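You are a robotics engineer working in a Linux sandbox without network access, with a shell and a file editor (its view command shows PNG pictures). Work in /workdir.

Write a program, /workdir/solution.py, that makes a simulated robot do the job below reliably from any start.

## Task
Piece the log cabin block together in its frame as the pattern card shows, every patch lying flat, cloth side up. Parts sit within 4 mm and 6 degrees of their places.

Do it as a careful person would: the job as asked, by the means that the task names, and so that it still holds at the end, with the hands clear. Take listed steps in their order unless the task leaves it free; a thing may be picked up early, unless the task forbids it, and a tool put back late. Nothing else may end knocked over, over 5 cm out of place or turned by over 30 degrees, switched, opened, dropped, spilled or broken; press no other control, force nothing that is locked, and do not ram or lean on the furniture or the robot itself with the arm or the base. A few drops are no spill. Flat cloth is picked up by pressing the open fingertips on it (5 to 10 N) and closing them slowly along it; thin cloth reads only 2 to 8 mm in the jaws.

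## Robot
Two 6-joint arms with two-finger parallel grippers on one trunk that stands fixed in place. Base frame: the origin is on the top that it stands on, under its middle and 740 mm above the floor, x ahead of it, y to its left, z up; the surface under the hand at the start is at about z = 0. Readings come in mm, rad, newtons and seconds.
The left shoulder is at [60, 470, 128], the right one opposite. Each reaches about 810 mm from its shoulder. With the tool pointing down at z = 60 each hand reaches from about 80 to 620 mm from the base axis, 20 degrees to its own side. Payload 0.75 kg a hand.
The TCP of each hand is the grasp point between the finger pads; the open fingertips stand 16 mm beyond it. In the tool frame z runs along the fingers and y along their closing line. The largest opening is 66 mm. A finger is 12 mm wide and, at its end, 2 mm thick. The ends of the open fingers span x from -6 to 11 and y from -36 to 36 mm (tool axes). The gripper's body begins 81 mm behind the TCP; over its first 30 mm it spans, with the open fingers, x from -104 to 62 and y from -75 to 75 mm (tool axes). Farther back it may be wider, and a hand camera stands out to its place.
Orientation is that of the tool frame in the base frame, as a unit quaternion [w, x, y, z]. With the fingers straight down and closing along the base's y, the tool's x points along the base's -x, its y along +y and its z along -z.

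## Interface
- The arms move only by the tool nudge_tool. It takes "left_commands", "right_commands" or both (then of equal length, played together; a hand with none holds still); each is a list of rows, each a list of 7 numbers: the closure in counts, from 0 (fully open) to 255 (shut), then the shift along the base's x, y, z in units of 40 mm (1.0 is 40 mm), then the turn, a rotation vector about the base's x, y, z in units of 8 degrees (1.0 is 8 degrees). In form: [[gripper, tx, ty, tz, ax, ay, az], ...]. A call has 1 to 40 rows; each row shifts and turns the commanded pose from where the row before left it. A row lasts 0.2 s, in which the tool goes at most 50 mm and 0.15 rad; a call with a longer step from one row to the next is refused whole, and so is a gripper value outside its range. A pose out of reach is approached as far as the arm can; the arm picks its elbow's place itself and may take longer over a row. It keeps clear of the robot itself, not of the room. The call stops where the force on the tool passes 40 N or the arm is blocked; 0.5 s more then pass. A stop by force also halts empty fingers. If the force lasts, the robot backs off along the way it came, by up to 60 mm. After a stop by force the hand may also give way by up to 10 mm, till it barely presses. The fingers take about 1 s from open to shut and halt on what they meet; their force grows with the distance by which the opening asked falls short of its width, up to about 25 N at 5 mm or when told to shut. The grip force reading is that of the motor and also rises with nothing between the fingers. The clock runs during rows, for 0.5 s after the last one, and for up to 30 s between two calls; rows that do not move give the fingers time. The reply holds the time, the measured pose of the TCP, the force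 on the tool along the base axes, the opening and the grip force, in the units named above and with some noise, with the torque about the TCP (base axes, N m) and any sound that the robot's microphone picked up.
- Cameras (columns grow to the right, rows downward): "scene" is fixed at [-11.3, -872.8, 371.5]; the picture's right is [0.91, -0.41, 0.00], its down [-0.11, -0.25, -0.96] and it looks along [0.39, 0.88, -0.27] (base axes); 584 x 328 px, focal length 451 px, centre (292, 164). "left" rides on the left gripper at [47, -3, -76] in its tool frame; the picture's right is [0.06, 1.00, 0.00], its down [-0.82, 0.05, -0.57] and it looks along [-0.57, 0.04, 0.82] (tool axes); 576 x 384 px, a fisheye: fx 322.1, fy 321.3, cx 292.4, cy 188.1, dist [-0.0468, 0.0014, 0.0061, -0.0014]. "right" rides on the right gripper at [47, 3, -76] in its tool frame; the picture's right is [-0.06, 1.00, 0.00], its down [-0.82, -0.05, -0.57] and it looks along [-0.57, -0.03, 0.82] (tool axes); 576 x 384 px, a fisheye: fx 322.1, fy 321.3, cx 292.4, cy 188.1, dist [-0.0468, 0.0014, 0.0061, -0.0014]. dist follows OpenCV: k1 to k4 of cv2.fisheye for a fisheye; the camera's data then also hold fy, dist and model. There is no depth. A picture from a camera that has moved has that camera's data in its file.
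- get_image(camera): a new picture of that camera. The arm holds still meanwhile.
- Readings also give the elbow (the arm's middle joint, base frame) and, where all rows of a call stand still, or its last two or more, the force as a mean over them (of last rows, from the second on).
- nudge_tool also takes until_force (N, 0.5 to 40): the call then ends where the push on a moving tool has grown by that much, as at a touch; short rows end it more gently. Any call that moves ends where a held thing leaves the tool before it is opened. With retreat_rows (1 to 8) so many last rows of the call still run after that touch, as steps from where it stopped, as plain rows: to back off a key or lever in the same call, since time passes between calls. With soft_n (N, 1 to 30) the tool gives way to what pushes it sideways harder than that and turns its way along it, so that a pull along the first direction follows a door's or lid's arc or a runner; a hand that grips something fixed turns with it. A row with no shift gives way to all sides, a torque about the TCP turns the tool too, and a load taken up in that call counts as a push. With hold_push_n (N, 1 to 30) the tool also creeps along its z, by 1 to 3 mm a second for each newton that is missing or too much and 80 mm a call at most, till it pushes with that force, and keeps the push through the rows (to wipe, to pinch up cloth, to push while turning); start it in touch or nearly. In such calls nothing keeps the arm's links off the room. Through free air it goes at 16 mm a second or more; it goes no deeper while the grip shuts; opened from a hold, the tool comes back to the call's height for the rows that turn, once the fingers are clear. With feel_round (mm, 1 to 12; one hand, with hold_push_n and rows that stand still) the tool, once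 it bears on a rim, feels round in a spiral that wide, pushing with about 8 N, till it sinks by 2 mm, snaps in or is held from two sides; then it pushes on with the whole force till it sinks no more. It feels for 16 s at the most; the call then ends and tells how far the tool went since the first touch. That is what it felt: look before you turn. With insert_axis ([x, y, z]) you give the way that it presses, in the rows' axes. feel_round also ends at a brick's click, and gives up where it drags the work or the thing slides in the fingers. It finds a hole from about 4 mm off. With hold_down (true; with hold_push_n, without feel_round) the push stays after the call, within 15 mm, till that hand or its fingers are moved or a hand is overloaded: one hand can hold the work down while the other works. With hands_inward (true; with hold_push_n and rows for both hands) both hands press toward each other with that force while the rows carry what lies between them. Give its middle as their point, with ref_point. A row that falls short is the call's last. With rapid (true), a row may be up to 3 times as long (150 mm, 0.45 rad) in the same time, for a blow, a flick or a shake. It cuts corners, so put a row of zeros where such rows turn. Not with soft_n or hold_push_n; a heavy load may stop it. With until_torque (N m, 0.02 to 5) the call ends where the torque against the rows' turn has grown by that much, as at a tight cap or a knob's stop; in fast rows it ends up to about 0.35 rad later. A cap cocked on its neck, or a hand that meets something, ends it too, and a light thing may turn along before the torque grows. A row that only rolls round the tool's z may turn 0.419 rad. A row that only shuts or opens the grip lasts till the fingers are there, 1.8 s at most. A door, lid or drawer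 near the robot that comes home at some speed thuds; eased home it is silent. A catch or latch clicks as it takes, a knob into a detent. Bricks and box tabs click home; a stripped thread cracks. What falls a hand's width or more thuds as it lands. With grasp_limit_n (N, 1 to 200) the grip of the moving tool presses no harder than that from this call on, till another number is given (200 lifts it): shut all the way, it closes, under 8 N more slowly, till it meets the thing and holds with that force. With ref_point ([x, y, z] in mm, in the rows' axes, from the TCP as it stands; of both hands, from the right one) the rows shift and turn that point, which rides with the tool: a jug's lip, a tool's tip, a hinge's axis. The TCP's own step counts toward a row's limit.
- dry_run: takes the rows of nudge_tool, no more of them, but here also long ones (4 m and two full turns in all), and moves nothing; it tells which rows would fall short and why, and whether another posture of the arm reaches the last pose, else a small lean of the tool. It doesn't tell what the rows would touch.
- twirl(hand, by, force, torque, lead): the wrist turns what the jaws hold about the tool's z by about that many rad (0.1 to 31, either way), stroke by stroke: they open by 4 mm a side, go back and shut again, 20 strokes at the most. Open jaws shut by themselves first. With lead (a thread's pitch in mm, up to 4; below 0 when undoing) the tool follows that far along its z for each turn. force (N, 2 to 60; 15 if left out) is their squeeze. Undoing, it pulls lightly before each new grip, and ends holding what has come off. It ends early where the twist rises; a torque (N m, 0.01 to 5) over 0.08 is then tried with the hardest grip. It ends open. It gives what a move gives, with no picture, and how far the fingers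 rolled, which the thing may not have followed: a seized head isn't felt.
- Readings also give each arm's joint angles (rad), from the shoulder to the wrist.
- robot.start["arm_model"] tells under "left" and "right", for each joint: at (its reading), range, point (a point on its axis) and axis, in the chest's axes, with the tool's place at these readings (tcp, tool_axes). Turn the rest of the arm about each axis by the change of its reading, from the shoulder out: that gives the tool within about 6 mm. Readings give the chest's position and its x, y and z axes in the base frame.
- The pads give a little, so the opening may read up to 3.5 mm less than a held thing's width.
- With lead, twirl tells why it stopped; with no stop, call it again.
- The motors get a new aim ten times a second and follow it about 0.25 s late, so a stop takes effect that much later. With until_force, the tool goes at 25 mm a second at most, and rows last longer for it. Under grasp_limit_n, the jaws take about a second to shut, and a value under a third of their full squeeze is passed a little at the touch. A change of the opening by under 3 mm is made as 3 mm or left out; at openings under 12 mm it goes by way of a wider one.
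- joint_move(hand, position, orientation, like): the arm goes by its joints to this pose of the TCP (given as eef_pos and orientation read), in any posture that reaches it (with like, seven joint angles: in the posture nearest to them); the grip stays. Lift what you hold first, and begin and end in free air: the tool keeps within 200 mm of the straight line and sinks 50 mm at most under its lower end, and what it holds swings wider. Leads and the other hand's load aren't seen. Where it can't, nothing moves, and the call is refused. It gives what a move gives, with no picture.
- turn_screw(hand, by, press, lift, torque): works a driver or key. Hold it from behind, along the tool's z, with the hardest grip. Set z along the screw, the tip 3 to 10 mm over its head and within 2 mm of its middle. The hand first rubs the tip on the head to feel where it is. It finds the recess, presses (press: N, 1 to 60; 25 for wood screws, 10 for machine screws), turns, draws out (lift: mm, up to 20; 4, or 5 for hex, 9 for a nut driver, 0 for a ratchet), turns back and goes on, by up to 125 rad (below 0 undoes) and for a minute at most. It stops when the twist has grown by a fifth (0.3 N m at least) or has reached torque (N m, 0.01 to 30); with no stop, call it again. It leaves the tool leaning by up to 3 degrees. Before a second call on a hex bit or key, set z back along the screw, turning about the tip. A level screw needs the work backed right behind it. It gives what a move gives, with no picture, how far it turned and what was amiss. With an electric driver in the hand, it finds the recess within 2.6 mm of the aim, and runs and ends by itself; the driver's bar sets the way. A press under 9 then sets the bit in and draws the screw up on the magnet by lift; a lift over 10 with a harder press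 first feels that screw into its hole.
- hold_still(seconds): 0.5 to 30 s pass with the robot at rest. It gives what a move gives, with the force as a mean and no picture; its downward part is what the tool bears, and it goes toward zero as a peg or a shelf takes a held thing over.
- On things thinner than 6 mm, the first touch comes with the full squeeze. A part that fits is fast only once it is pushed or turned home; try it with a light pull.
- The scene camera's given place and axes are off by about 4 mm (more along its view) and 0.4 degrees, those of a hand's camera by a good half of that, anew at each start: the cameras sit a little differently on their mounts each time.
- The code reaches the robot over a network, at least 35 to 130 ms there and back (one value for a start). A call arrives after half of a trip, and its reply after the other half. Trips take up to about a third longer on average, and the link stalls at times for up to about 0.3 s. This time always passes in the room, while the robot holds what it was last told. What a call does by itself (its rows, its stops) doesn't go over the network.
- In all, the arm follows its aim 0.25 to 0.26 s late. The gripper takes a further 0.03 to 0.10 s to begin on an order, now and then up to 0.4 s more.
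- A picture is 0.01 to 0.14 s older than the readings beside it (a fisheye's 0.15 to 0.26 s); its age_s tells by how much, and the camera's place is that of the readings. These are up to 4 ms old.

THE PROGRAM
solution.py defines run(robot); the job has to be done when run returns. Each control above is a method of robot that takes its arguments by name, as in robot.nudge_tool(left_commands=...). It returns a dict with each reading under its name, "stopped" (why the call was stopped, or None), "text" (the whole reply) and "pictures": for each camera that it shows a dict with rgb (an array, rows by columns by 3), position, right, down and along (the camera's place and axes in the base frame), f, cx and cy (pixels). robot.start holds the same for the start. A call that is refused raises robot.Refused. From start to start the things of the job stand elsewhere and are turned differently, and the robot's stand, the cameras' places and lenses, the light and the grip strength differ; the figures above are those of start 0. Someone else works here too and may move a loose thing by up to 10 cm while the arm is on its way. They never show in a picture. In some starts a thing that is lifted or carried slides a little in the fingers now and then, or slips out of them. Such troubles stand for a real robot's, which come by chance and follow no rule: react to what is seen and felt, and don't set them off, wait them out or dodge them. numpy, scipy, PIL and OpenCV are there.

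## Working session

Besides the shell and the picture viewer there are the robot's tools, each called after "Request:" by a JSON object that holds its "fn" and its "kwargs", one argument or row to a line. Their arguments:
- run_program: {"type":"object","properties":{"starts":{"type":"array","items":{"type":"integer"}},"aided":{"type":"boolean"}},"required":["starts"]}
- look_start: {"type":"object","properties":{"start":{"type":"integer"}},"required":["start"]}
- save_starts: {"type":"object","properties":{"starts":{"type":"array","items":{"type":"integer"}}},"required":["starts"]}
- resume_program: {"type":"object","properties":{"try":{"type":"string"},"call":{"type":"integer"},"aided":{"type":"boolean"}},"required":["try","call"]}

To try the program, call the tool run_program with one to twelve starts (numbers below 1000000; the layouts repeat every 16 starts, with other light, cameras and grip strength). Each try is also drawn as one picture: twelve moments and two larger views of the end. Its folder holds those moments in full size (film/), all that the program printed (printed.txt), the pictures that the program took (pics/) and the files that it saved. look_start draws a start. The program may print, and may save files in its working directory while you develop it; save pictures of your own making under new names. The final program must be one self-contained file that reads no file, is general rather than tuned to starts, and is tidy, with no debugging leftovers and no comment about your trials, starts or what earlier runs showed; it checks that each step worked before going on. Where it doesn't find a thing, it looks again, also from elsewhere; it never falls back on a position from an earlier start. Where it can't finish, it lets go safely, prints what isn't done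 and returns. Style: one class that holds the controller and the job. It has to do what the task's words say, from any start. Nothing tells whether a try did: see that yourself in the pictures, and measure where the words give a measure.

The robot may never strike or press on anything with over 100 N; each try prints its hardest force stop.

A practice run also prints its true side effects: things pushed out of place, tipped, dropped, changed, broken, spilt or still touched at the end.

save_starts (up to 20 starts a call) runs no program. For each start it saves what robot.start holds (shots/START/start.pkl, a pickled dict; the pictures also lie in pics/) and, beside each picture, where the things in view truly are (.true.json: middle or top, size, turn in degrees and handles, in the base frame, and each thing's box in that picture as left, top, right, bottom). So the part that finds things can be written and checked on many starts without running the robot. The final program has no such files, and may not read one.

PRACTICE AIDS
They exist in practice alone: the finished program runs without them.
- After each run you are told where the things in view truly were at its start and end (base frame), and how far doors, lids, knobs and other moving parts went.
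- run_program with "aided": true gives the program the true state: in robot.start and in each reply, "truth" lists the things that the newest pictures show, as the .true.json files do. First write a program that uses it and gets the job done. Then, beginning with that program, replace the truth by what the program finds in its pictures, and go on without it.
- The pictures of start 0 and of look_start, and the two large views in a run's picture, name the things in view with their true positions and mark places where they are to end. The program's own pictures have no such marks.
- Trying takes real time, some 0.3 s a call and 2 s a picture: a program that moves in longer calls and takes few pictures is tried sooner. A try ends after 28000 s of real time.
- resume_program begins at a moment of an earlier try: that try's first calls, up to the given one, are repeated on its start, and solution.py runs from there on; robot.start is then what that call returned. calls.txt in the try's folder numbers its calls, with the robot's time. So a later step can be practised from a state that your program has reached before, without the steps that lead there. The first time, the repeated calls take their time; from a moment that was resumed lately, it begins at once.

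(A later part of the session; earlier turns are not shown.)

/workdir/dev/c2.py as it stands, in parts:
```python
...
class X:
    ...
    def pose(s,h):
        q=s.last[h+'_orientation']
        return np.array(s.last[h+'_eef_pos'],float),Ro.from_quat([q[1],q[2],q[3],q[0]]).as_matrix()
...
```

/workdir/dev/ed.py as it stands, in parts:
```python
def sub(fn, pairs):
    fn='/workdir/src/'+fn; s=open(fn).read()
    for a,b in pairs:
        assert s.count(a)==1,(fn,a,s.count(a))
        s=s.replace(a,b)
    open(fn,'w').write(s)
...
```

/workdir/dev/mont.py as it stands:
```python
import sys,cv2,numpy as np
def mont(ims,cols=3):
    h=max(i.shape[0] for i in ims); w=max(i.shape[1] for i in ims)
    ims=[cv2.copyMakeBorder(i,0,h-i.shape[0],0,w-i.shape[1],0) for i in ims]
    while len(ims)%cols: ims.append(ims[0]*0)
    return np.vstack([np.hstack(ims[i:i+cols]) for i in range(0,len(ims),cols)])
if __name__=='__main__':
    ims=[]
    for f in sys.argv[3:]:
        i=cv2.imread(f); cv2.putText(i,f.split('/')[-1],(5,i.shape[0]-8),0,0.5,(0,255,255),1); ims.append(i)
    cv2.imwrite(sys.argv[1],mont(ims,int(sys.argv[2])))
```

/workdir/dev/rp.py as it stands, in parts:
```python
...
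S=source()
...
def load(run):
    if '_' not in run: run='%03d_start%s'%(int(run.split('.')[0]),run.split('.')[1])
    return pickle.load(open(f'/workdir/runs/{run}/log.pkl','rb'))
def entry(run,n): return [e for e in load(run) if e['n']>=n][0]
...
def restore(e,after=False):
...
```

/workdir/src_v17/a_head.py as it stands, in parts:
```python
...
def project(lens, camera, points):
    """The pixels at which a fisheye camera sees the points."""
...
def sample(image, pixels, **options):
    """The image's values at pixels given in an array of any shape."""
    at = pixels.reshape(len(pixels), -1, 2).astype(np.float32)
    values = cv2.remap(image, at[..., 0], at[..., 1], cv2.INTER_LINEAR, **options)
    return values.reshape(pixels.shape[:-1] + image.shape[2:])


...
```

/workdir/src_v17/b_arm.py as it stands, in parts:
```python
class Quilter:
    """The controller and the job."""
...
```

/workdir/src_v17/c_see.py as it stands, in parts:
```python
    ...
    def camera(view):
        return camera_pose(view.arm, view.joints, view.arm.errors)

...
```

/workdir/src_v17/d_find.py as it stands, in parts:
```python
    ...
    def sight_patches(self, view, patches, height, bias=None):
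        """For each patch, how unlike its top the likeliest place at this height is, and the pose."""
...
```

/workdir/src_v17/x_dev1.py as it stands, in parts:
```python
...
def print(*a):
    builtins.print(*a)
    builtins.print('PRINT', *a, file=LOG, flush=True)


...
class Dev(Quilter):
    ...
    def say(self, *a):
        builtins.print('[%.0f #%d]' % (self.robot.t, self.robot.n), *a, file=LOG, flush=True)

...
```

```bash
cd /workdir; ls; ls src; grep -n "def sight_patches" -A75 src/d_find.py
```

```text
__pycache__
dev
final_v14.py
pics
runs
shots
solution.py
src
src_v10
src_v11
src_v12
src_v13
src_v14
src_v15
src_v16
src_v17
start0
tab.py
a_head.py
b_arm.py
build.sh
c_see.py
d_find.py
e_job.py
f_main.py
final.sh
g_run.py
x_dev1.py
x_run1.py
x_run10.py
x_run2.py
x_run3.py
x_run4.py
x_run5.py
x_run6.py
x_run7.py
x_run8.py
x_run9.py
x_state.py
44:    def sight_patches(self, view, patches, height, bias=None):
45-        """For each patch, how unlike its top the likeliest place at this height is, and the pose."""
46-        places, colours, seen = self.overhead(view, height - BEVEL[2])
47-        seen = cv2.erode(seen.astype(np.uint8), cv2.getStructuringElement(cv2.MORPH_ELLIPSE, (11, 11))) > 0
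48-        flanks = [round((patch.half - patch.bevel)[1] / GRAIN) for patch in patches]
49-        wrong = np.zeros((len(patches), SPAN, SPAN), np.float32)
50-        if seen.any():
51-            taken = self.taken(view, places[seen], cv2.blur(colours, (6, 6))[seen])
52-            spots = sample(cv2.dilate(view.spots, np.ones((9, 9))), project(view.lens, self.camera(view), places[seen]))
53-            plain = np.interp(spots, (0.025, 0.045), (0.3, 0))
54-            for i, (patch, flank) in enumerate(zip(patches, flanks)):
55-                unlike = unlikeness(cv2.blur(colours, (2 * flank - 4,) * 2)[seen], patch.colours[5] * view.table)
56-                wrong[i, seen] = 2 * np.max([unlike, taken, plain * patch.faint], axis=0)
57-            wrong[:, seen] += bias(places[seen]) if bias else 0
58-        best = [(np.inf, None)] * len(patches)
59-        for yaw in np.radians(range(0, 180, 4)):
60-            image, visible, steps = turned(colours, yaw), turned(seen, yaw) > 0.99, []
61-            for band, across in (((9, 1), (0, 1)), ((1, 7), (1, 0))):
62-                mean = log_colour(cv2.blur(image, band))
63-                step = moved_by(mean, *across) - moved_by(mean, *np.negative(across))
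64-                steps.append(np.sqrt(np.einsum("ijc,ijc->ij", step, step)))
65-            for i, (patch, flank) in enumerate(zip(patches, flanks)):
66-                due = float(np.clip(0.5 * np.linalg.norm(np.log(patch.colours[5])), 0.06, 0.12))
67-                side, end = (cv2.exp(step / -due) for step in steps)
68-                cells = turned(wrong[i], yaw) + 0.6 * (moved_by(side, 0, flank) + moved_by(side, 0, -flank))
69-                cells[~visible] = 1.5
70-                middles = range(5 - 5 * patch.cells, 5 * patch.cells, 10)
71-                cost = sum(moved_by(cells, middle) for middle in middles) / patch.cells
72-                for middle, outward in ((middles[0], -5), (middles[-1], 5)):
73-                    cost += moved_by(np.where(visible, 0.5 * moved_by(end, outward), 0.4), middle)
74-                if cost.min() < best[i][0]:
75-                    x, y, _ = turned(places, yaw).reshape(-1, 3)[cost.argmin()]
76-                    best[i] = cost.min(), lying(patch, x, y, yaw, max(0, height - 2 * patch.half[2]))
77-        return best
78-
79-    def sight_card(self, view, feet):
80-        """Among cards standing at these places (x, y, yaw), the one most like a log cabin block."""
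81-        camera, image = self.camera(view), cv2.blur(view.image, (7, 7))
82-        across = np.add.outer(range(-3, 4), (-0.33, 0.33)).ravel()
83-        cells = lattice(across, across, 0)
84-        points = cells * DRAWING_CELL + np.r_[DRAWING_AT, 0]
85-        cards = [compose((np.array([x, y, 0]), about_z(yaw) @ about_y(-CARD_SLOPE)), (CARD_HALF * [1, 0, 0], np.eye(3)))
86-                 for x, y, yaw in feet]
87-        pixels = project(view.lens, camera, np.array([carry(card, points) for card in cards]))
88-        hidden = sample(view.hidden, pixels, borderValue=1) > 0
89-        costs = np.array([np.where(hidden, 0.6, sample(unlikeness(image, patch.cloth * view.table), pixels))
90-                          for patch in self.patches])
91-        best = SimpleNamespace(cost=np.inf)
92-        for quarter, sense in itertools.product(range(4), (-1, 1)):
93-            slots = log_cabin(quarter, sense)
94-            covers = [(np.abs((cells * PITCH - [x, y, 0]) @ about_z(yaw)) < patch.half).all(1)
95-                      for (x, y, yaw), patch in zip(slots, self.patches)]
96-            fits = costs @ np.array(covers, np.float32).T
97-            twins = [np.flatnonzero([patch.cells == length for patch in self.patches]) for length in range(1, 8)]
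98-            choices = [np.array([fits[order, :, twin].sum(0) for order in (twin, twin[::-1])]) for twin in twins]
99-            total = sum(choice.min(0) for choice in choices) / len(cells)
100-            i = total.argmin()
101-            if total[i] < best.cost:
102-                order = np.concatenate([twin[::1 - 2 * choice[:, i].argmin()] for twin, choice in zip(twins, choices)])
103-                best = SimpleNamespace(cost=total[i], foot=feet[i], card=cards[i], hidden=hidden[i].mean(),
104-                                       slots=[slots[k] for k in order])
105-        return best
106-
107-    def find_frame(self, arm):
108-        """Look over the middle of the table till the frame shows."""
109-        for heading, (x, y) in itertools.product((-1.0, 0.7), ((350, 0), (350, 140), (350, -140), (220, 0))):
110-            score, pose = self.sight_frame(self.snap(self.face([arm], np.array([x, y, 0]), 380, heading, 0.3)))
111-            if score > 0.55:
112-                return self.put(self.frame, pose, (40, 40, 0.1, 0.001, 0.001, 0.2))
113-        raise Trouble("the frame is not found")
114-
115-    def first_fit(self, arm, heading):
116-        """Fit an arm's errors to one view of the frame, which is known only roughly; returns that view."""
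117-        view = self.snap(self.face([arm], self.frame.pose[0], 380, heading, 0.3))
118-        if not self.find_fingertips(view):
119-            raise Trouble(f"the {arm.name} camera does not make out the fingertips")
```

```bash
cd /workdir; cat dev/rp.py; cat dev/ed.py; cat src/build.sh src/final.sh; diff src_v16/c_see.py src/c_see.py; diff src_v16/d_find.py src/d_find.py; diff src_v16/a_head.py src/a_head.py;  diff src_v16/e_job.py src/e_job.py
```

```text
"""replay recorded pictures against the current source"""
import sys,pickle,copy,types,numpy as np,cv2,glob,functools
from mont import mont
def source(extra=()):
    import os
    parts=['a_head','b_arm','c_see','d_find','e_job','f_main','x_dev1']+list(extra)
    m=types.ModuleType('S'); src=''.join(open(f'/workdir/src/{p}.py').read() for p in parts); open('/tmp/S.py','w').write(src); exec(compile(src,'/tmp/S.py','exec'),m.__dict__); m.time=types.SimpleNamespace(sleep=lambda t:None,process_time=lambda:0); return m
S=source()
@functools.lru_cache(2)
def load(run):
    if '_' not in run: run='%03d_start%s'%(int(run.split('.')[0]),run.split('.')[1])
    return pickle.load(open(f'/workdir/runs/{run}/log.pkl','rb'))
def entry(run,n): return [e for e in load(run) if e['n']>=n][0]
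class One:
    def __init__(s,e): s.e=e
    def get_image(s,camera):
        p=dict(s.e['picture']); p['rgb']=cv2.imdecode(p['rgb'],1); return {'pictures':{camera:p}}
def restore(e,after=False):
    q=S.Quilter.__new__(S.Quilter); q.__dict__.update(copy.deepcopy(e['state'])); q.robot=One(e)
    for p in q.patches:
        vars(p).setdefault('waiting',False); vars(p).setdefault('balks',0)
        p.cloth=np.array(S.CLOTHS[p.name][1]); vars(p).update(S.shape(p,getattr(p,'up','cloth')))
    for a in q.arms: a.lens=dict(e['picture'],rgb=np.zeros((384,576,3))); a.blind=None
    q.P={p.name:p for p in q.patches}
    arm=[a for a in q.arms if a.name==e['arm']][0]
    if after and 'after' in e:
        for a,x in zip(q.arms,e['after']['errors']): a.errors=x.copy()
        for b in [q.frame,*q.patches]: b.pose=e['after']['poses'][b.name]
    return q,q.snap(arm)
def draw(q,view,fit,scale=1,gamma=0.8):
    im=(255*(view.lens['rgb'][...,::-1]/255)**gamma).astype(np.uint8); im=cv2.resize(im,None,fx=scale,fy=scale,interpolation=cv2.INTER_CUBIC)
    if hasattr(fit,'outline'):
        o=fit.outline; u=o.pixels[:,2]+o.normals*fit.moved[:,None]
        for p,t,s in zip(u,fit.trust,fit.seen):
            if s: cv2.circle(im,tuple(((p+.5)*scale-.5).round().astype(int).tolist()),1,(0,255,0) if t>0.5 else (0,0,255),-1)
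    return im
def sub(fn, pairs):
    fn='/workdir/src/'+fn; s=open(fn).read()
    for a,b in pairs:
        assert s.count(a)==1,(fn,a,s.count(a))
        s=s.replace(a,b)
    open(fn,'w').write(s)
def between(fn, a, b, new):
    fn='/workdir/src/'+fn; s=open(fn).read()
    assert s.count(a)==1,(fn,a,s.count(a))
    i=s.index(a); j=s.index(b,i+1) if b else len(s)
    open(fn,'w').write(s[:i]+new+s[j:])
#!/bin/sh
cd /workdir/src; cat a_head.py b_arm.py c_see.py d_find.py e_job.py f_main.py "$@" > ../solution.py
#!/bin/sh
cd /workdir/src; cat a_head.py b_arm.py c_see.py d_find.py e_job.py f_main.py g_run.py | grep -v '# DEV' > ../solution.py
72a73
>         view.spots = spots_in(view.image)
195c196,200
<                 return SimpleNamespace(change=change, doubt=(doubt + doubt.T) / 2,
---
>                 support = self.support(boxes, outline, trust, weights)
>                 for patch in self.patches:
>                     if patch.faint and patch.name in support and self.print_strays(view, camera, boxes, patch) >= 1:
>                         support[patch.name] = [0] * 4
>                 return SimpleNamespace(change=change, doubt=(doubt + doubt.T) / 2, support=support,
197,198c202
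<                                        share=trust @ weights / (weights.sum() + 0.5),
<                                        support=self.support(boxes, outline, trust, weights))
---
>                                        share=trust @ weights / (weights.sum() + 0.5))
208a213,230
> 
>     @staticmethod
>     def print_strays(view, camera, boxes, patch):
>         """In how many places a patch's print is missing; where it runs on past an end counts half."""
>         own, strays = [box.body is patch for box in boxes].index(True), 0
>         for along in np.arange(-patch.cells - 2, patch.cells + 3) * PITCH / 2:
>             points = carry(boxes[own].pose, SWATCH + [along, 0, boxes[own].half[2]])
>             pixels = project(view.lens, camera, points).astype(np.float32)
>             clear = pixels[sample(view.hidden, pixels, borderValue=1) == 0]
>             if min(cv2.minAreaRect(pixels)[1]) < 13.5 or len(clear) < len(pixels) / 3:
>                 continue
>             colour, spots = sample(view.image, clear).mean(0), np.quantile(sample(view.spots, clear), 0.96)
>             shown = set(cast(camera[0], points[::7] - camera[0], boxes)[0])
>             if shown == {own}:
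>                 strays += spots < 0.018 and colour[1] < 245
>             elif all(boxes[i].pose[0][2] < 1 for i in shown):
>                 strays += 0.5 * (spots > 0.035 and unlikeness(colour, patch.cloth * view.table) < 0.5)
>         return strays
51a52,53
>             spots = sample(cv2.dilate(view.spots, np.ones((9, 9))), project(view.lens, self.camera(view), places[seen]))
>             plain = np.interp(spots, (0.025, 0.045), (0.3, 0))
53,54c55,56
<                 inner = cv2.blur(colours, (2 * flank - 4,) * 2)[seen]
<                 wrong[i, seen] = 2 * np.maximum(unlikeness(inner, patch.colours[5] * view.table), taken)
---
>                 unlike = unlikeness(cv2.blur(colours, (2 * flank - 4,) * 2)[seen], patch.colours[5] * view.table)
>                 wrong[i, seen] = 2 * np.max([unlike, taken, plain * patch.faint], axis=0)
76a77
> SWATCH = np.array(list(itertools.product(range(-7, 8), range(-7, 8), [0])))  # a piece of a patch's top
191c192,193
<                 bevel=BEVEL + [0, BACKING / 2 * (up == "side"), 0])
---
>                 bevel=BEVEL + [0, BACKING / 2 * (up == "side"), 0],
>                 faint=up == "cloth" and np.allclose(patch.cloth, TABLE_COLOUR, atol=0.15))
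310a313,318
> 
> 
> def spots_in(image):
>     """By what share each pixel is darker than its surroundings, as the dots of a print are."""
>     fine, coarse = (cv2.GaussianBlur(image.mean(-1) + 10, (0, 0), sigma) for sigma in (0.8, 3.5))
>     return 1 - fine / coarse
```

```bash
cd /workdir; sed -n 1,44p src/d_find.py; grep -n "def sample" -A12 src/a_head.py; grep -n "sight_patches" src/*.py | grep -v x_state
```

```text
    # ----------------------------------------------------------------- finding

    def overhead(self, view, height):
        """The picture laid out on a level plane: its places, their colours and which are in sight."""
        camera = self.camera(view)
        grid = GRAIN * (np.indices((SPAN, SPAN))[::-1].transpose(1, 2, 0) - (SPAN - 1) / 2)
        places = np.dstack([camera[0][:2] + grid, np.full((SPAN, SPAN), height)])
        pixels = project(view.lens, camera, places)
        seen = sample(view.hidden, pixels, borderValue=1) == 0
        seen &= np.linalg.norm(grid, axis=-1) < min(1.4 * (camera[0][2] - height), GRAIN * SPAN / 2)
        return places, sample(cv2.GaussianBlur(view.image, (0, 0), 0.7), pixels), seen

    def sight_frame(self, view):
        """How well a square of dark bars stands out in a picture, and its pose."""
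        places, colours, seen = self.overhead(view, THICK)
        beside, middle = round((OUTER - INNER) / GRAIN) + 3, round((OUTER + INNER) / 2 / GRAIN)
        sightings = []
        for yaw in np.radians(range(-45, 45, 3)):
            light, score = turned(log_colour(colours).mean(-1), yaw), 0
            for across in np.eye(2, dtype=int):
                ridge = np.minimum(moved_by(light, *beside * across), moved_by(light, *-beside * across)) - light
                ridge = np.clip(ridge / 0.4, 0, 1) * turned(seen, yaw)
                bars = np.sqrt(np.abs(cv2.blur(ridge, tuple(np.where(across, 3, 2 * middle).tolist()))))
                score = score + (moved_by(bars, *middle * across) + moved_by(bars, *-middle * across)) / 4
            place = turned(places, yaw).reshape(-1, 3)[score.argmax()]
            sightings.append((score.max(), (place * [1.0, 1, 0], about_z(yaw))))
        return min(sightings, key=lambda sighting: -sighting[0])

    def on_bracket(self, places):
        near, far = np.sort(np.abs(carry(invert(self.frame.pose), places)[:, :2])).T
        return (near > BRACKET[0]) & (far > OUTER) & (far < BRACKET[1])

    def taken(self, view, places, colours):
        """From 0 to 1: how surely these places show a known thing, or have no room for a patch."""
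        origin, boxes = self.camera(view)[0], self.boxes()
        due = render(origin, places - origin, boxes)
        standing = np.array([box.body is not None and box.pose[0][2] > FLOOR / 2 for box in boxes])[due.first]
        known = standing * (1 - unlikeness(colours, due.colours * view.table))
        foot = np.min([np.hypot(*(places - arm.shoulder)[:, :2].T) for arm in self.arms], axis=0) < FOOT
        no_room = (due.distance < 1 + 12 / (origin[2] - places[:, 2])) | foot | (np.abs(places[:, 1]) > TABLE_REACH)
        return np.max([no_room, 0.5 * known, 0.3 * self.on_bracket(places)], axis=0)

    def sight_patches(self, view, patches, height, bias=None):
288:def sample(image, pixels, **options):
289-    """The image's values at pixels given in an array of any shape."""
290-    at = pixels.reshape(len(pixels), -1, 2).astype(np.float32)
291-    values = cv2.remap(image, at[..., 0], at[..., 1], cv2.INTER_LINEAR, **options)
292-    return values.reshape(pixels.shape[:-1] + image.shape[2:])
293-
294-
295-def log_colour(colour):
296-    return np.log(colour + 10.0)
297-
298-
299-def colour_error(seen, due):
300-    """How two colours differ: in brightness, and (squared) in hue."""
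src/d_find.py:44:    def sight_patches(self, view, patches, height, bias=None):
src/d_find.py:180:        for patch, (cost, pose) in zip(missing, self.sight_patches(view, missing, THICK)):
src/d_find.py:204:        sightings = [self.sight_patches(view, forms, base + THICK, bias) for base in (0, FLOOR, 17, FLOOR + THICK)]
src/x_dev1.py:132:    def sight_patches(self, view, patches, height, *a):
src/x_dev1.py:133:        best = super().sight_patches(view, patches, height, *a)
```

```bash
cd /workdir/dev; python3 - <<'E'
from ed import sub
sub('d_find.py',[("""            spots = sample(cv2.dilate(view.spots, np.ones((9, 9))), project(view.lens, self.camera(view), places[seen]))
            plain = np.interp(spots, (0.025, 0.045), (0.3, 0))
""","""            spots = sample(cv2.dilate(view.spots, np.ones((9, 9))), project(view.lens, self.camera(view), places))
            plain = np.interp(spots[seen], (0.025, 0.045), (0.3, 0))
""")])
E
sed -n 160,260p ../src/d_find.py; sed -n 120,145p ../src/x_dev1.py; grep -n "sample(" ../src/[a-g]_*.py
```

```text
                if best.cost < 0.55 and best.hidden > 0.03:
                    best = best_card(carry(best.card, np.r_[DRAWING_AT, 0]), feet)
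                if best.cost < 0.35 and best.hidden < 0.2:
                    self.card = best.card
                    for patch, slot in zip(self.patches, best.slots):
                        patch.slot = slot
                    return
        raise Trouble("the pattern card is not found")

    @staticmethod
    def freedom(patch):
        """How a patch that has fallen or been pushed may be off, in its own axes."""
        return np.array([3, 3, 4, 0.2, 5 / patch.half[0], min(0.15, 3 / patch.half[0])])

    def scan(self, point):
        """Look at a point; take up the patches that show plainly, and note the others' likely places."""
        missing = [patch for patch in reversed(self.patches) if patch.pose is None]
        if not missing:
            return
        view = self.snap(self.face(self.arms, point, 380))
        for patch, (cost, pose) in zip(missing, self.sight_patches(view, missing, THICK)):
            patch.hints.append(SimpleNamespace(cost=cost, place=pose[0]))
            if cost < 0.3 and self.heights(pose[0][None], patch)[0] < THICK / 2:
                self.put(patch, pose, 3 * RESTING)
        fit = self.match(view)
        mistaken = [patch for patch in missing if patch.pose is not None and not self.confirms(fit, patch)]
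        for patch in mistaken:
            patch.pose = None
        self.keep(self.match(view) if mistaken else fit)

    def guesses(self, view, patch, point, ruled_out=()):
        """For each way up, the likeliest first: how unlike the patch the best place near a point is, and the pose."""
        def bias(places):
            cost = np.hypot(*(places - point)[:, :2].T) / 500
            for pose in ruled_out:
                cost += (np.abs(carry(invert(pose), places))[:, :2] < (patch.half[0] + 5, 12)).all(1)
            return cost

        def afloat(form, pose):
            spine = carry(pose, lattice(np.linspace(-1, 1, 15), 0, 0) * form.half)
            under = self.heights(spine, patch, pose[0][2])
            return abs(pose[0][2] - form.half[2] - max(under[7], (under[:7].max() + under[8:].max()) / 2))

        forms = [SimpleNamespace(cells=patch.cells, **shape(patch, up)) for up in ("cloth", "side", "wood")]
        sightings = [self.sight_patches(view, forms, base + THICK, bias) for base in (0, FLOOR, 17, FLOOR + THICK)]
        guesses = [min((SimpleNamespace(cost=cost + 0.04 * max(0, afloat(form, pose) - 3), up=form.up, pose=pose)
                        for cost, pose in options), key=by_cost) for form, *options in zip(forms, *sightings)]
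        return sorted(guesses, key=by_cost)

    def evidence(self, view, patch):
        """For each face of a patch in sight, how much better its pixels are explained with the patch than without."""
        camera, boxes = self.camera(view), self.boxes()
        ends = project(view.lens, camera, carry(patch.pose, corners(patch.half)))
        pixels = np.argwhere(view.hidden[::2, ::2] == 0)[:, ::-1] * 2.0
        pixels = pixels[((pixels > ends.min(0)) & (pixels < ends.max(0))).all(1)]
        if not len(pixels):
            return []
        directions, seen = rays(view.lens, camera, pixels), sample(view.image, pixels)
        there, gone = (render(camera[0], directions, scene)
                       for scene in (boxes, [box for box in boxes if box.body is not patch]))
        gain = unlikeness(seen, gone.colours * view.table) - unlikeness(seen, there.colours * view.table)
        faces = [gain[(there.distance < gone.distance) & (there.face == face)] for face in range(6)]
        return [(face.mean(), min(len(face) / 40, 1)) for face in faces if len(face)]

    def try_out(self, patch, up, pose, views):
        """Fit a patch with this face up to several views: what speaks against it there, and its pose."""
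        vars(patch).update(shape(patch, up))
        self.put(patch, pose, self.freedom(patch))
        shares = []
        for view in views:
            fit = self.match(view)
            patch.pose = shifted(patch.pose, fit.change[patch.index])
            self.doubt[patch.index, patch.index] = fit.doubt[patch.index, patch.index]
            shares += [share for share in fit.support.get(patch.name, []) if share is not None]
        bottom = carry(patch.pose, lattice(np.linspace(-1, 1, 9), (-1, 0, 1), -1) * (patch.half - [4, 4, 0]))
        gaps = bottom[:, 2] - self.heights(bottom, patch, patch.pose[0][2])
        gains, weights = np.transpose([(0, 0.5)] + [face for view in views for face in self.evidence(view, patch)])
        cost = (RARITY[up] + 1 - sum(shares) / max(len(shares), 6) - 0.5 * np.average(gains, weights=weights)
                + 0.04 * min(np.maximum(-gaps - 2, 0).mean(), 8) + 0.01 * max(gaps.min() - 3, 0)
                + 0.4 * np.mean([self.print_belies(view, patch) for view in views])
                + 0.15 * (up == "side" and patch.pose[1][:, 0] @ patch.roll_axis < 0))
        pose, patch.pose = patch.pose, None
        return SimpleNamespace(cost=cost, up=up, pose=pose)

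    def trials(self, patch, point, views):
        """Try a patch in its slot and wherever the views suggest; on its side it may face either way, and lean."""
        def alike(a, b):
            return (a.up == b.up and np.allclose(a.pose[0], b.pose[0], atol=4)
                    and abs(wrap(yaw_of(a.pose[1]) - yaw_of(b.pose[1]), np.pi)) < 0.05)

        yield self.try_out(patch, "cloth", self.slot_pose(patch), views)
        tried, top = [], np.array([0, 0, WIDTH / 2])
        for i, view in enumerate(views):
            guesses = self.guesses(view, patch, point)
            for guess in guesses + self.guesses(view, patch, point, [guesses[0].pose]):
                if guess.cost < 1.4 and not any(alike(guess, other) for other in tried):
                    tried.append(guess)
                    for roll, spin in lattice((0, -0.7, 0.7), (0, np.pi)) if guess.up == "side" else [(0, 0)]:
                        axes = about_z(spin) @ turn([roll, 0, 0])
                        pose = compose(guess.pose, (top - axes @ top, axes))
                        yield self.try_out(patch, guess.up, pose, views[i:] + views[:i])
    hush = False

    def print_belies(self, view, patch):
        b = super().print_belies(view, patch)
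        return b

    def plan_roll(self, patch):
        t = time.process_time()
        move = super().plan_roll(patch)
        self.say('==== ROLL', patch.name, patch.up, move and (move.arm.name, round(move.cost, 1), move.goal[0].round(), np.degrees(yaw_of(move.goal[1])).round()), '%.1fs' % (time.process_time() - t))
        return move

    def sight_patches(self, view, patches, height, *a):
        best = super().sight_patches(view, patches, height, *a)
        if not self.quiet: self.say('  sight', height, ' '.join('%s %.2f%s' % (p.name[:3], c, pose[0][:2].round()) for p, (c, pose) in zip(patches, best) if c < 1.55))
        return best

    def sight_card(self, view, feet):
        b = super().sight_card(view, feet)
        self.say('  card %.2f hidden %.2f' % (b.cost, b.hidden), np.round(b.foot, 2), all(np.allclose(s, dict(zip(ORDER, log_cabin(3, 1)))[p.name]) for s, p in zip(b.slots, self.patches)))
        return b

    def plan(self, patch):
        t = time.process_time()
        move = super().plan(patch)
        if move:
../src/a_head.py:288:def sample(image, pixels, **options):
../src/a_head.py:357:    covered = sample(hidden, grid[:, :5:2], borderValue=1).any(1)
../src/a_head.py:359:    ranked = np.sort(sample(image, grid, borderMode=cv2.BORDER_REPLICATE), 1)
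../src/c_see.py:77:        ratios = sample(view.image, pixels) / due.colours
../src/c_see.py:221:            clear = pixels[sample(view.hidden, pixels, borderValue=1) == 0]
../src/c_see.py:224:            colour, spots = sample(view.image, clear).mean(0), np.quantile(sample(view.spots, clear), 0.96)
../src/c_see.py:259:        colours = sample(view.image, pixels)
../src/c_see.py:260:        spoilt = sample(view.hidden, pixels, borderValue=1) | (colours[..., 1] > 245)
../src/c_see.py:281:                        + 1.5 * (arm is not self.active) + 5 * sample(arm.blind, pixels, borderValue=1).mean())
../src/d_find.py:10:        seen = sample(view.hidden, pixels, borderValue=1) == 0
../src/d_find.py:12:        return places, sample(cv2.GaussianBlur(view.image, (0, 0), 0.7), pixels), seen
../src/d_find.py:52:            spots = sample(cv2.dilate(view.spots, np.ones((9, 9))), project(view.lens, self.camera(view), places))
../src/d_find.py:88:        hidden = sample(view.hidden, pixels, borderValue=1) > 0
../src/d_find.py:89:        costs = np.array([np.where(hidden, 0.6, sample(unlikeness(image, patch.cloth * view.table), pixels))
../src/d_find.py:217:        directions, seen = rays(view.lens, camera, pixels), sample(view.image, pixels)
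```

```bash
cd /workdir; head -c 5000 runs/038_start97/say.txt; cat dev/id1.py
```

```text
[2 #1]   travel r [ 301. -469.  258.] err [ 1.   0.6 -0.6] [-5.  6.  1.]
[6 #2]   travel l [284. 114. 257.] err [-1.5 -1.  -1.7] [-3.  1. -2.]
[8 #4]   travel l [281.  80. 233.] err [ 2.1 -1.3  0.6] [ 7. -0.  2.]
[8 #5] match l dcam [ 0.2 -2.7  0.6] [-31.  -2.   5.] sh86 fra:8588
[8 #5] match l dcam [ 0.2 -2.7  0.6] [-31.  -2.   5.] sh86 fra:8588
[8 #5] match l dcam [ 0.2 -2.7  0.6] [-31.  -2.   5.] sh86 fra:8588
[8 #5] match l dcam [ 0.2 -2.7  0.6] [-31.  -2.   5.] sh86 fra:8588
[8 #5] match l dcam [ 0.2 -2.8  0.6] [-31.  -2.   5.] sh86 fra:8588
[8 #5] match l dcam [ 0.2 -2.7  0.6] [-31.  -2.   5.] sh86 fra:8588
[8 #5] match l dcam [ 0.2 -2.7  0.6] [-31.  -2.   5.] sh86 fra:8588
[8 #5] match l dcam [ 0.2 -2.7  0.6] [-31.  -2.   5.] sh86 fra:8588
[8 #5] match l dcam [ 0.2 -2.8  0.6] [-31.  -2.   5.] sh87 fra:8588
[12 #6]   travel l [259. -29. 166.] err [-0.6  1.3 -3. ] [-3.  4. -2.]
[12 #7] match l dcam [ 0.4 -0.8  1.3] [  6.   8. -13.] sh81 fra:8887
[16 #8]   travel l [365.  30. 171.] err [-0.   0.4  2. ] [-5. -3.  3.]
[16 #9] match l dcam [ 1.8 -0.4 -1.8] [ -1.  -1. -10.] sh85 fra:8888
[23 #10]   travel l [356. -93. 148.] err [ 0.7 -1.6 -2.3] [-6. -4. -2.]
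[23 #11] match l dcam [-0.5  0.  -0.1] [-2. -2.  1.] sh86 fra:8888
[31 #12]   travel l [394. -13. 236.] err [ 0.8 -1.8  3.8] [-5. -9. -4.]
[31 #13]   card 0.19 hidden 0.00 [ 575.91 -101.96    0.  ] True
[31 #13]   card 0.13 hidden 0.00 [581.91 -95.96  -0.07] True
[38 #14]   travel l [300. 471. 259.] err [-0.   1.3  0.5] [1. 3. 2.]
[41 #15]   travel r [ 324. -173.  277.] err [-0.9 -0.8 -2.8] [-3.  6. -0.]
[41 #16] match r dcam [ 2.   4.5 -4.7] [ 11. -55. -27.] sh81 fra:6887
[41 #16] match r dcam [ 2.   4.5 -4.7] [ 11. -55. -27.] sh81 fra:6887
[41 #16] match r dcam [ 2.   4.5 -4.7] [ 11. -55. -27.] sh81 fra:6887
[41 #16] match r dcam [ 2.   4.5 -4.7] [ 11. -55. -27.] sh81 fra:6887
[41 #16] match r dcam [ 2.   4.5 -4.7] [ 11. -55. -27.] sh81 fra:6887
[41 #16] match r dcam [ 2.   4.5 -4.7] [ 11. -55. -27.] sh81 fra:6887
[41 #16] match r dcam [ 2.   4.5 -4.7] [ 11. -55. -27.] sh81 fra:6887
[41 #16] match r dcam [ 2.   4.5 -4.7] [ 11. -55. -27.] sh81 fra:6887
[41 #16] match r dcam [ 2.   4.5 -4.7] [ 11. -55. -27.] sh81 fra:6887
[47 #17]   travel r [327. -54. 204.] err [0.8 1.3 0.8] [ 4.  2. -3.]
[47 #18] match r dcam [-0.2  0.4  0.1] [-9.  6. -3.] sh84 fra:8787
[56 #19]   travel r [ 422. -123.  200.] err [-0.2 -0.2 -3.4] [-2.  2. -0.]
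[56 #20] match r dcam [ 0.8  0.6 -0.5] [-2.  8. -4.] sh84 fra:8987
[60 #21]   travel r [354. -98. 213.] err [0.5 1.9 1.5] [ 5. -5.  1.]
[60 #22] match r dcam [ 0.4 -0.2 -0.7] [-1.  1. -3.] sh83 fra:8888
[63 #23]   travel r [ 464. -149.  310.] err [ 0.5 -2.5  0.6] [2. 0. 3.]
[63 #24]   sight 18.0 bla 1.39[268.  49.] bei 1.02[ 538. -514.] ora 0.25[ 519. -493.] whi 0.16[ 304. -249.] pin 1.32[ 319. -249.] tea 1.47[ 464. -266.] cre 0.50[ 263. -248.]
[63 #24] match r dcam [ 0.2 -2.  -0.3] [ 4. -0. -1.] sh82 fra:8887 ora:8799 whi:6999
[67 #25]   travel r [ 531. -414.  309.] err [-0.3  0.7  1.2] [ 3. -2.  0.]
[67 #26]   sight 18.0 bla 1.45[ 888. -190.] bro 0.13[ 285. -353.] bei 0.84[ 373. -226.] tea 0.08[ 455. -275.] cre 0.45[ 354. -234.]
[67 #26] match r dcam [ 0.8 -0.4  1.2] [-1. -3. -1.] sh86 bro:9999 fra:8898 ora:8898 tea:6847 whi:9989
[72 #27]   travel r [ 351. -304.  309.] err [-0.3  0.3  0.8] [-3.  1. -3.]
[72 #28]   sight 18.0 bei 1.03[ 370. -230.] gre 0.06[ 337. -506.] cre 0.08[ 255. -492.]
[72 #28] match r dcam [ 0.5  0.  -0.4] [-0. -0. -1.] sh82 bro:8889 cre:6999 fra:8888 gre:8989 tea:8385 whi:9799
[75 #29]   travel r [ 241. -449.  309.] err [ 0.6 -1.   0.7] [-2. -1. -7.]
[75 #30]   sight 18.0 bei 0.79[ 244. -101.]
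[75 #30] match r dcam [ 0.1 -0.1  0.1] [-1. -1. -0.] sh85 bro:97-9 cre:8999 fra:6888 gre:8995 ora:98-9 whi:99-9
[80 #31]   travel r [ 196. -174.  307.] err [-0.3 -1.9 -1. ] [4. 4. 2.]
[80 #32]   sight 18.0 bla 0.96[-46.  50.] bei 1.00[496. -55.] yel 0.14[482.  87.]
[80 #32] match r dcam [-0. -1. -0.] [-0. -1. -1.] sh85 bro:89-8 fra:7888 whi:99-7 yel:98--
[84 #33]   travel r [427. -54. 218.] err [-0.8  2.3  0.3] [ 3. -4.  1.]
[84 #34]   sight 18.0 bla 0.26[270.  57.] bei 0.82[336.  22.] blu 1.55[253. 187.] red 0.15[407. 128.]
[84 #34] match r dcam [ 0.1 -0.8 -0.2] [ 1. -0. -0.] sh82 bla:9869 fra:7887 red:8867 yel:8779
[89 #35]   travel r [ 300. -469.  259.] err [0.2 0.7 1.1] [ 3. -1.  4.]
[91 #36]   travel l [418. 423. 295.] err [-1.  -0.6 -1. ] [0. 0. 4.]
[91 #37]   sight 18.0 bei 1.11[268.  96.] blu 1.22[248. 198.] pin 0.34[393. 365.]
[91 #37] match l dcam [-1.5 -0.8  0.2] [ 2. -3. -1.] sh84 bla:88-- fra:6-88 red:988-
[96 #38]   travel l [322. 326. 307.] err [-0.6  0.5  0.6] [3. 3. 1.]
[96 #39]   sight 18.0 bei 0.94[224. 363.] pur 0.44[225. 336.] blu 0.17[250. 194.] pin 0.12[393. 365.]
[96 #39] match l dcam [ 0.5 -0.2 -0.4] [ 3.  1. -3.] sh83 bla:8789 blu:7898 fra:7888 pin:9899 red:9897 yel:6898
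[99 #40]   travel l [213. 454. 307.] err [-0.2 -0.6  1.1] [ 1.  2. -1.]
[99 #41]   sight 18.0 bei 0.74[426. 247.] pur 0."""replay recorded beige searches: id1.py part runs..."""
import os; os.environ['OMP_NUM_THREADS']='1'; os.environ['OPENBLAS_NUM_THREADS']='1'
from rp import *
cv2.setNumThreads(1)
runs=sorted(sum((glob.glob('/workdir/runs/%s_start*'%r) for r in sys.argv[2:]),[]))[int(sys.argv[1])::2]
for r in runs:
    run=r.split('/')[-1]
    for n,name,point in pickle.load(open(r+'/idents.pkl','rb')):
        if name!='beige': continue
        es=[e for e in load(run) if e['n']>n][:3]; t=es[-1]['truth'].get(name)
        if not t: continue
        res=[]
        q,_=restore(es[-1]); views=[]
        for e in es:
            q2,v=restore(e); v.arm=[a for a in q.arms if a.name==v.arm.name][0]; views.append(v)
        p=q.P[name]; p.pose=None
        true=np.array(t['centre'])+q.frame.pose[0]-np.r_[es[-1]['truth']['block']['centre'][:2],0]
        T=[]
        for x in q.trials(p,point,views):
            T.append((x.cost,np.linalg.norm(x.pose[0]-true),x.up))
            if x.up=='cloth' and x.cost<0.15: break
        good=[x for x in T if x[1]<10]; bad=[x for x in T if x[1]>=10]
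        f=lambda L:'%.2f %3.0f %-5s'%min(L) if L else '--'
        print(run,n,'dist %3.0f tilt %2d'%(np.hypot(*(true-point)[:2]),t['tilt']),'| good',f(good),'| bad',f(bad),'' if good and (not bad or min(good)<min(bad)) and min(good)[0]<.45 else '<<<',flush=True)
```

```bash
cd /workdir/dev; cat > sc1.py <<'E'
"""replay scan views: beige hints"""
import os; os.environ['OMP_NUM_THREADS']='1'; os.environ['OPENBLAS_NUM_THREADS']='1'
from rp import *
import re
cv2.setNumThreads(1)
runs=sorted(sum((glob.glob('/workdir/runs/%s_start*'%r) for r in sys.argv[2:]),[]))[int(sys.argv[1])::2]
for r in runs:
    run=r.split('/')[-1]
    L=[l for l in open(r+'/say.txt') if 'sight 18.0' in l][:14]
    out=[]
    for l in L:
        n=int(re.search(r'#(\d+)',l).group(1))
        if n>60: break
        m=re.search(r'bei ([\d.]+)\[\s*(-?\d+)\.\s+(-?\d+)\.',l)
        if not m: continue
        e=entry(run,n)
        q,v=restore(e); q.quiet=True
        p=q.P['beige']
        if p.pose is not None: continue
        (c,pose),=S.Quilter.sight_patches(q,v,[p],18)
        t=None
        for e2 in load(run):
            if 'beige' in e2['truth']: t=np.array(e2['truth']['beige']['centre']); break
        old=np.array([float(m.group(2)),float(m.group(3))])
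        out.append('%s/%3.0f>%.2f/%3.0f'%(m.group(1),np.linalg.norm(old-t[:2]),c,np.linalg.norm(pose[0][:2]-t[:2])))
    print(run,' | '.join(out),flush=True)
E
(python3 sc1.py 0 038 > /tmp/a0 2>&1 & python3 sc1.py 1 038 > /tmp/a1 2>&1; wait); cat /tmp/a0 /tmp/a1
```

```text
038_start100 1.04/310>1.04/310 | 0.92/473>0.95/452 | 0.93/581>1.02/580 | 1.11/405>1.12/406 | 0.97/347>1.00/347 | 1.04/212>1.03/212 | 0.98/517>0.98/516 | 0.81/ 74>0.84/ 71 | 0.50/  6>0.72/  6 | 0.99/ 58>1.10/337
038_start102 0.99/546>0.98/546 | 0.66/437>0.71/437 | 0.86/435>0.88/435 | 0.71/318>0.74/317 | 0.84/424>0.86/424 | 0.73/ 30>0.73/ 30 | 0.87/ 41>1.01/159 | 0.59/  5>0.76/ 11 | 0.55/  8>0.69/  4 | 0.36/  6>0.81/  6
038_start104 0.99/470>1.00/470 | 0.96/515>0.96/515 | 1.08/498>1.12/498 | 1.12/887>1.13/888 | 0.99/398>1.01/398 | 1.07/274>1.07/274 | 0.88/ 45>0.89/ 45 | 0.14/  6>0.48/  6
038_start94 1.07/411>1.09/563 | 0.89/442>0.93/442 | 0.97/430>0.96/430 | 0.88/392>0.89/392 | 0.94/214>1.00/211 | 0.84/219>0.85/219 | 1.07/549>1.11/536 | 0.57/ 10>0.85/  9 | 0.43/ 11>0.82/ 25 | 1.12/ 81>1.12/200
038_start96 0.98/651>0.98/651 | 0.97/665>0.97/665 | 1.11/654>1.11/654 | 1.03/937>1.04/937 | 1.00/553>1.01/553 | 0.92/190>0.92/190 | 1.02/ 37>1.02/ 37 | 0.39/  5>0.44/  5 | 1.09/308>1.09/308 | 0.92/169>0.94/170
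038_start98 1.13/570>1.14/570 | 0.95/434>0.94/434 | 0.98/576>1.00/662 | 1.05/897>1.05/897 | 1.05/522>1.05/522 | 1.02/168>1.02/168 | 1.23/207>1.23/208 | 0.43/  3>0.45/  3 | 1.10/263>1.10/263 | 1.00/226>1.01/226
038_start101 1.09/566>1.09/566 | 0.73/640>0.75/641 | 1.19/566>1.18/566 | 1.03/644>1.03/644 | 0.98/656>0.98/656 | 1.08/203>1.05/203 | 0.97/411>0.97/410 | 0.86/430>0.87/429 | 0.40/  4>0.46/  4 | 0.93/  7>1.02/  7
038_start103 1.17/241>1.15/241 | 0.86/440>0.87/439 | 1.06/672>1.05/673 | 1.03/926>1.03/926 | 1.06/498>1.06/499 | 0.97/206>0.98/205 | 0.91/ 57>0.94/ 61 | 0.52/ 13>0.38/ 10 | 0.35/  9>0.54/  9 | 0.99/106>1.01/107
038_start105 1.01/426>1.02/427 | 0.95/426>0.95/426 | 1.06/428>1.06/428 | 1.06/435>1.07/435 | 0.88/454>0.94/454 | 1.00/189>1.00/177 | 0.86/ 29>0.86/ 29 | 0.90/277>0.91/276 | 0.76/  6>0.84/ 84 | 1.04/161>1.04/161
038_start95 1.11/516>1.11/516 | 0.85/409>0.87/408 | 0.90/493>0.89/493 | 1.16/892>1.13/892 | 0.90/485>0.95/485 | 0.93/173>0.94/173 | 0.72/ 13>0.73/ 14 | 0.33/  4>0.36/  3 | 0.29/  3>0.57/  7
038_start97 1.02/771>1.03/770 | 0.84/478>0.84/478 | 1.03/483>1.03/483 | 0.79/396>0.80/396 | 1.00/311>1.03/311 | 0.82/246>0.82/246 | 1.11/223>1.11/223 | 0.94/235>0.95/236 | 0.74/  4>1.00/  3 | 0.70/ 17>0.70/ 17
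038_start99 0.98/ 82>0.99/ 81 | 0.70/409>0.71/409 | 0.98/488>0.97/488 | 1.07/925>1.07/926 | 1.07/474>1.07/473 | 0.99/132>0.98/133 | 0.91/  9>0.96/ 15 | 0.16/  2>0.69/  2
```

```bash
cd /workdir; sed -n 260,460p src/d_find.py
```

```text
                        yield self.try_out(patch, guess.up, pose, views[i:] + views[:i])

    def identify(self, patch, point, veer, limit):
        """Look at a place from three sides, and take up the trial that these views bear out best."""
        views = [self.snap(self.face(self.arms, point, 220 + patch.half[0], veer + step, 0.35))
                 for step in (-2.1, 0, 2.1)]
        best = SimpleNamespace(cost=np.inf)
        for trial in self.trials(patch, point, views):
            best = min(best, trial, key=by_cost)
            if best.up == "cloth" and best.cost < 0.15:
                break
        if best.cost < limit:
            vars(patch).update(shape(patch, best.up), roll_axis=np.zeros(3))
            self.put(patch, best.pose, 0)
            with reported():
                self.measure(patch)
        return patch.pose is not None

    def find(self, patch):
        """Search for a patch where it was or seemed to be, then all over the table; then again, less strictly."""
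        hints = sorted(patch.hints, key=by_cost)[:2]
        for veer, gate, limit in ((0.0, 1.0, 0.45), (1.0, 1.3, 0.56)):
            for hint in hints:
                if self.identify(patch, hint.place, veer, limit):
                    return
            for station in STATIONS:
                view = self.snap(self.face(self.arms, station, 380, 2 * veer or None))
                guess = self.guesses(view, patch, station)[0]
                if guess.cost < gate and self.identify(patch, guess.pose[0], veer, limit):
                    return
        patch.hints, patch.tries = hints, patch.tries + 8
        raise Trouble(f"the {patch.name} patch is not found")

    def flat_pose(self, patch):
        """The patch's pose if it lies flat on what is under its middle, else None."""
        position, axes = patch.pose
        flat = lying(patch, *position[:2], yaw_of(axes), self.heights(position[None], patch, position[2])[0])
        lifts = (carry(patch.pose, corners(patch.half)) - carry(flat, corners(patch.half)))[:, 2]
        return flat if lifts.min() > -8 and (lifts.max() < 4.5 or lifts.mean() < 1.5) else None

    @staticmethod
    def rim_of(patch):
        """Points round a patch's top, with a margin."""
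        return carry(patch.pose, lattice(np.linspace(-1, 1, 5), (-1, 1), 1) * (patch.half + [6, 6, 0]))

    def flatten(self, patch, flat):
        """Tell the filter that a patch has the height and the tilt of this flat pose."""
        rows = np.arange(len(self.doubt))[patch.index][2:5]
        gain = self.doubt[:, rows] @ np.linalg.inv(self.doubt[np.ix_(rows, rows)] + np.diag(RESTING[2:5] ** 2))
        self.keep(SimpleNamespace(change=gain @ twist_to(patch.pose, flat)[2:5],
                                  doubt=self.doubt - gain @ self.doubt[rows]))

    def unsettle(self, patch):
        """Allow for a patch having fallen or been pushed; with nothing to lean on, it still lies flat."""
        self.loosen(patch, self.freedom(patch))
        position, axes = patch.pose
        for flat in self.free_spots(patch, [lying(patch, *position[:2], yaw_of(axes))], margin=(5, 5, 0)):
            self.flatten(patch, flat)

    def measure(self, patch):
        """Look at a patch from where the hand is and from other sides, to learn how it lies."""
        self.unsettle(patch)
        self.look(self.active, patch)
        heading, found = heading_of(self.tool(self.active)), 0
        for step in (2.3, -2.3, 0):
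            arm = self.face(self.arms, self.rim_of(patch), 150 + 1.3 * patch.half[0], heading + step, 0.45)
            if self.look(arm, patch):
                flat, found = self.flat_pose(patch), found + 1
                if flat is not None:
                    self.flatten(patch, flat)
                if flat is not None or found > 1 and carry(patch.pose, corners(patch.half))[:, 2].min() > -5:
                    patch.unsure = False
                    return
        self.lose(patch, "is not where it should be")
```

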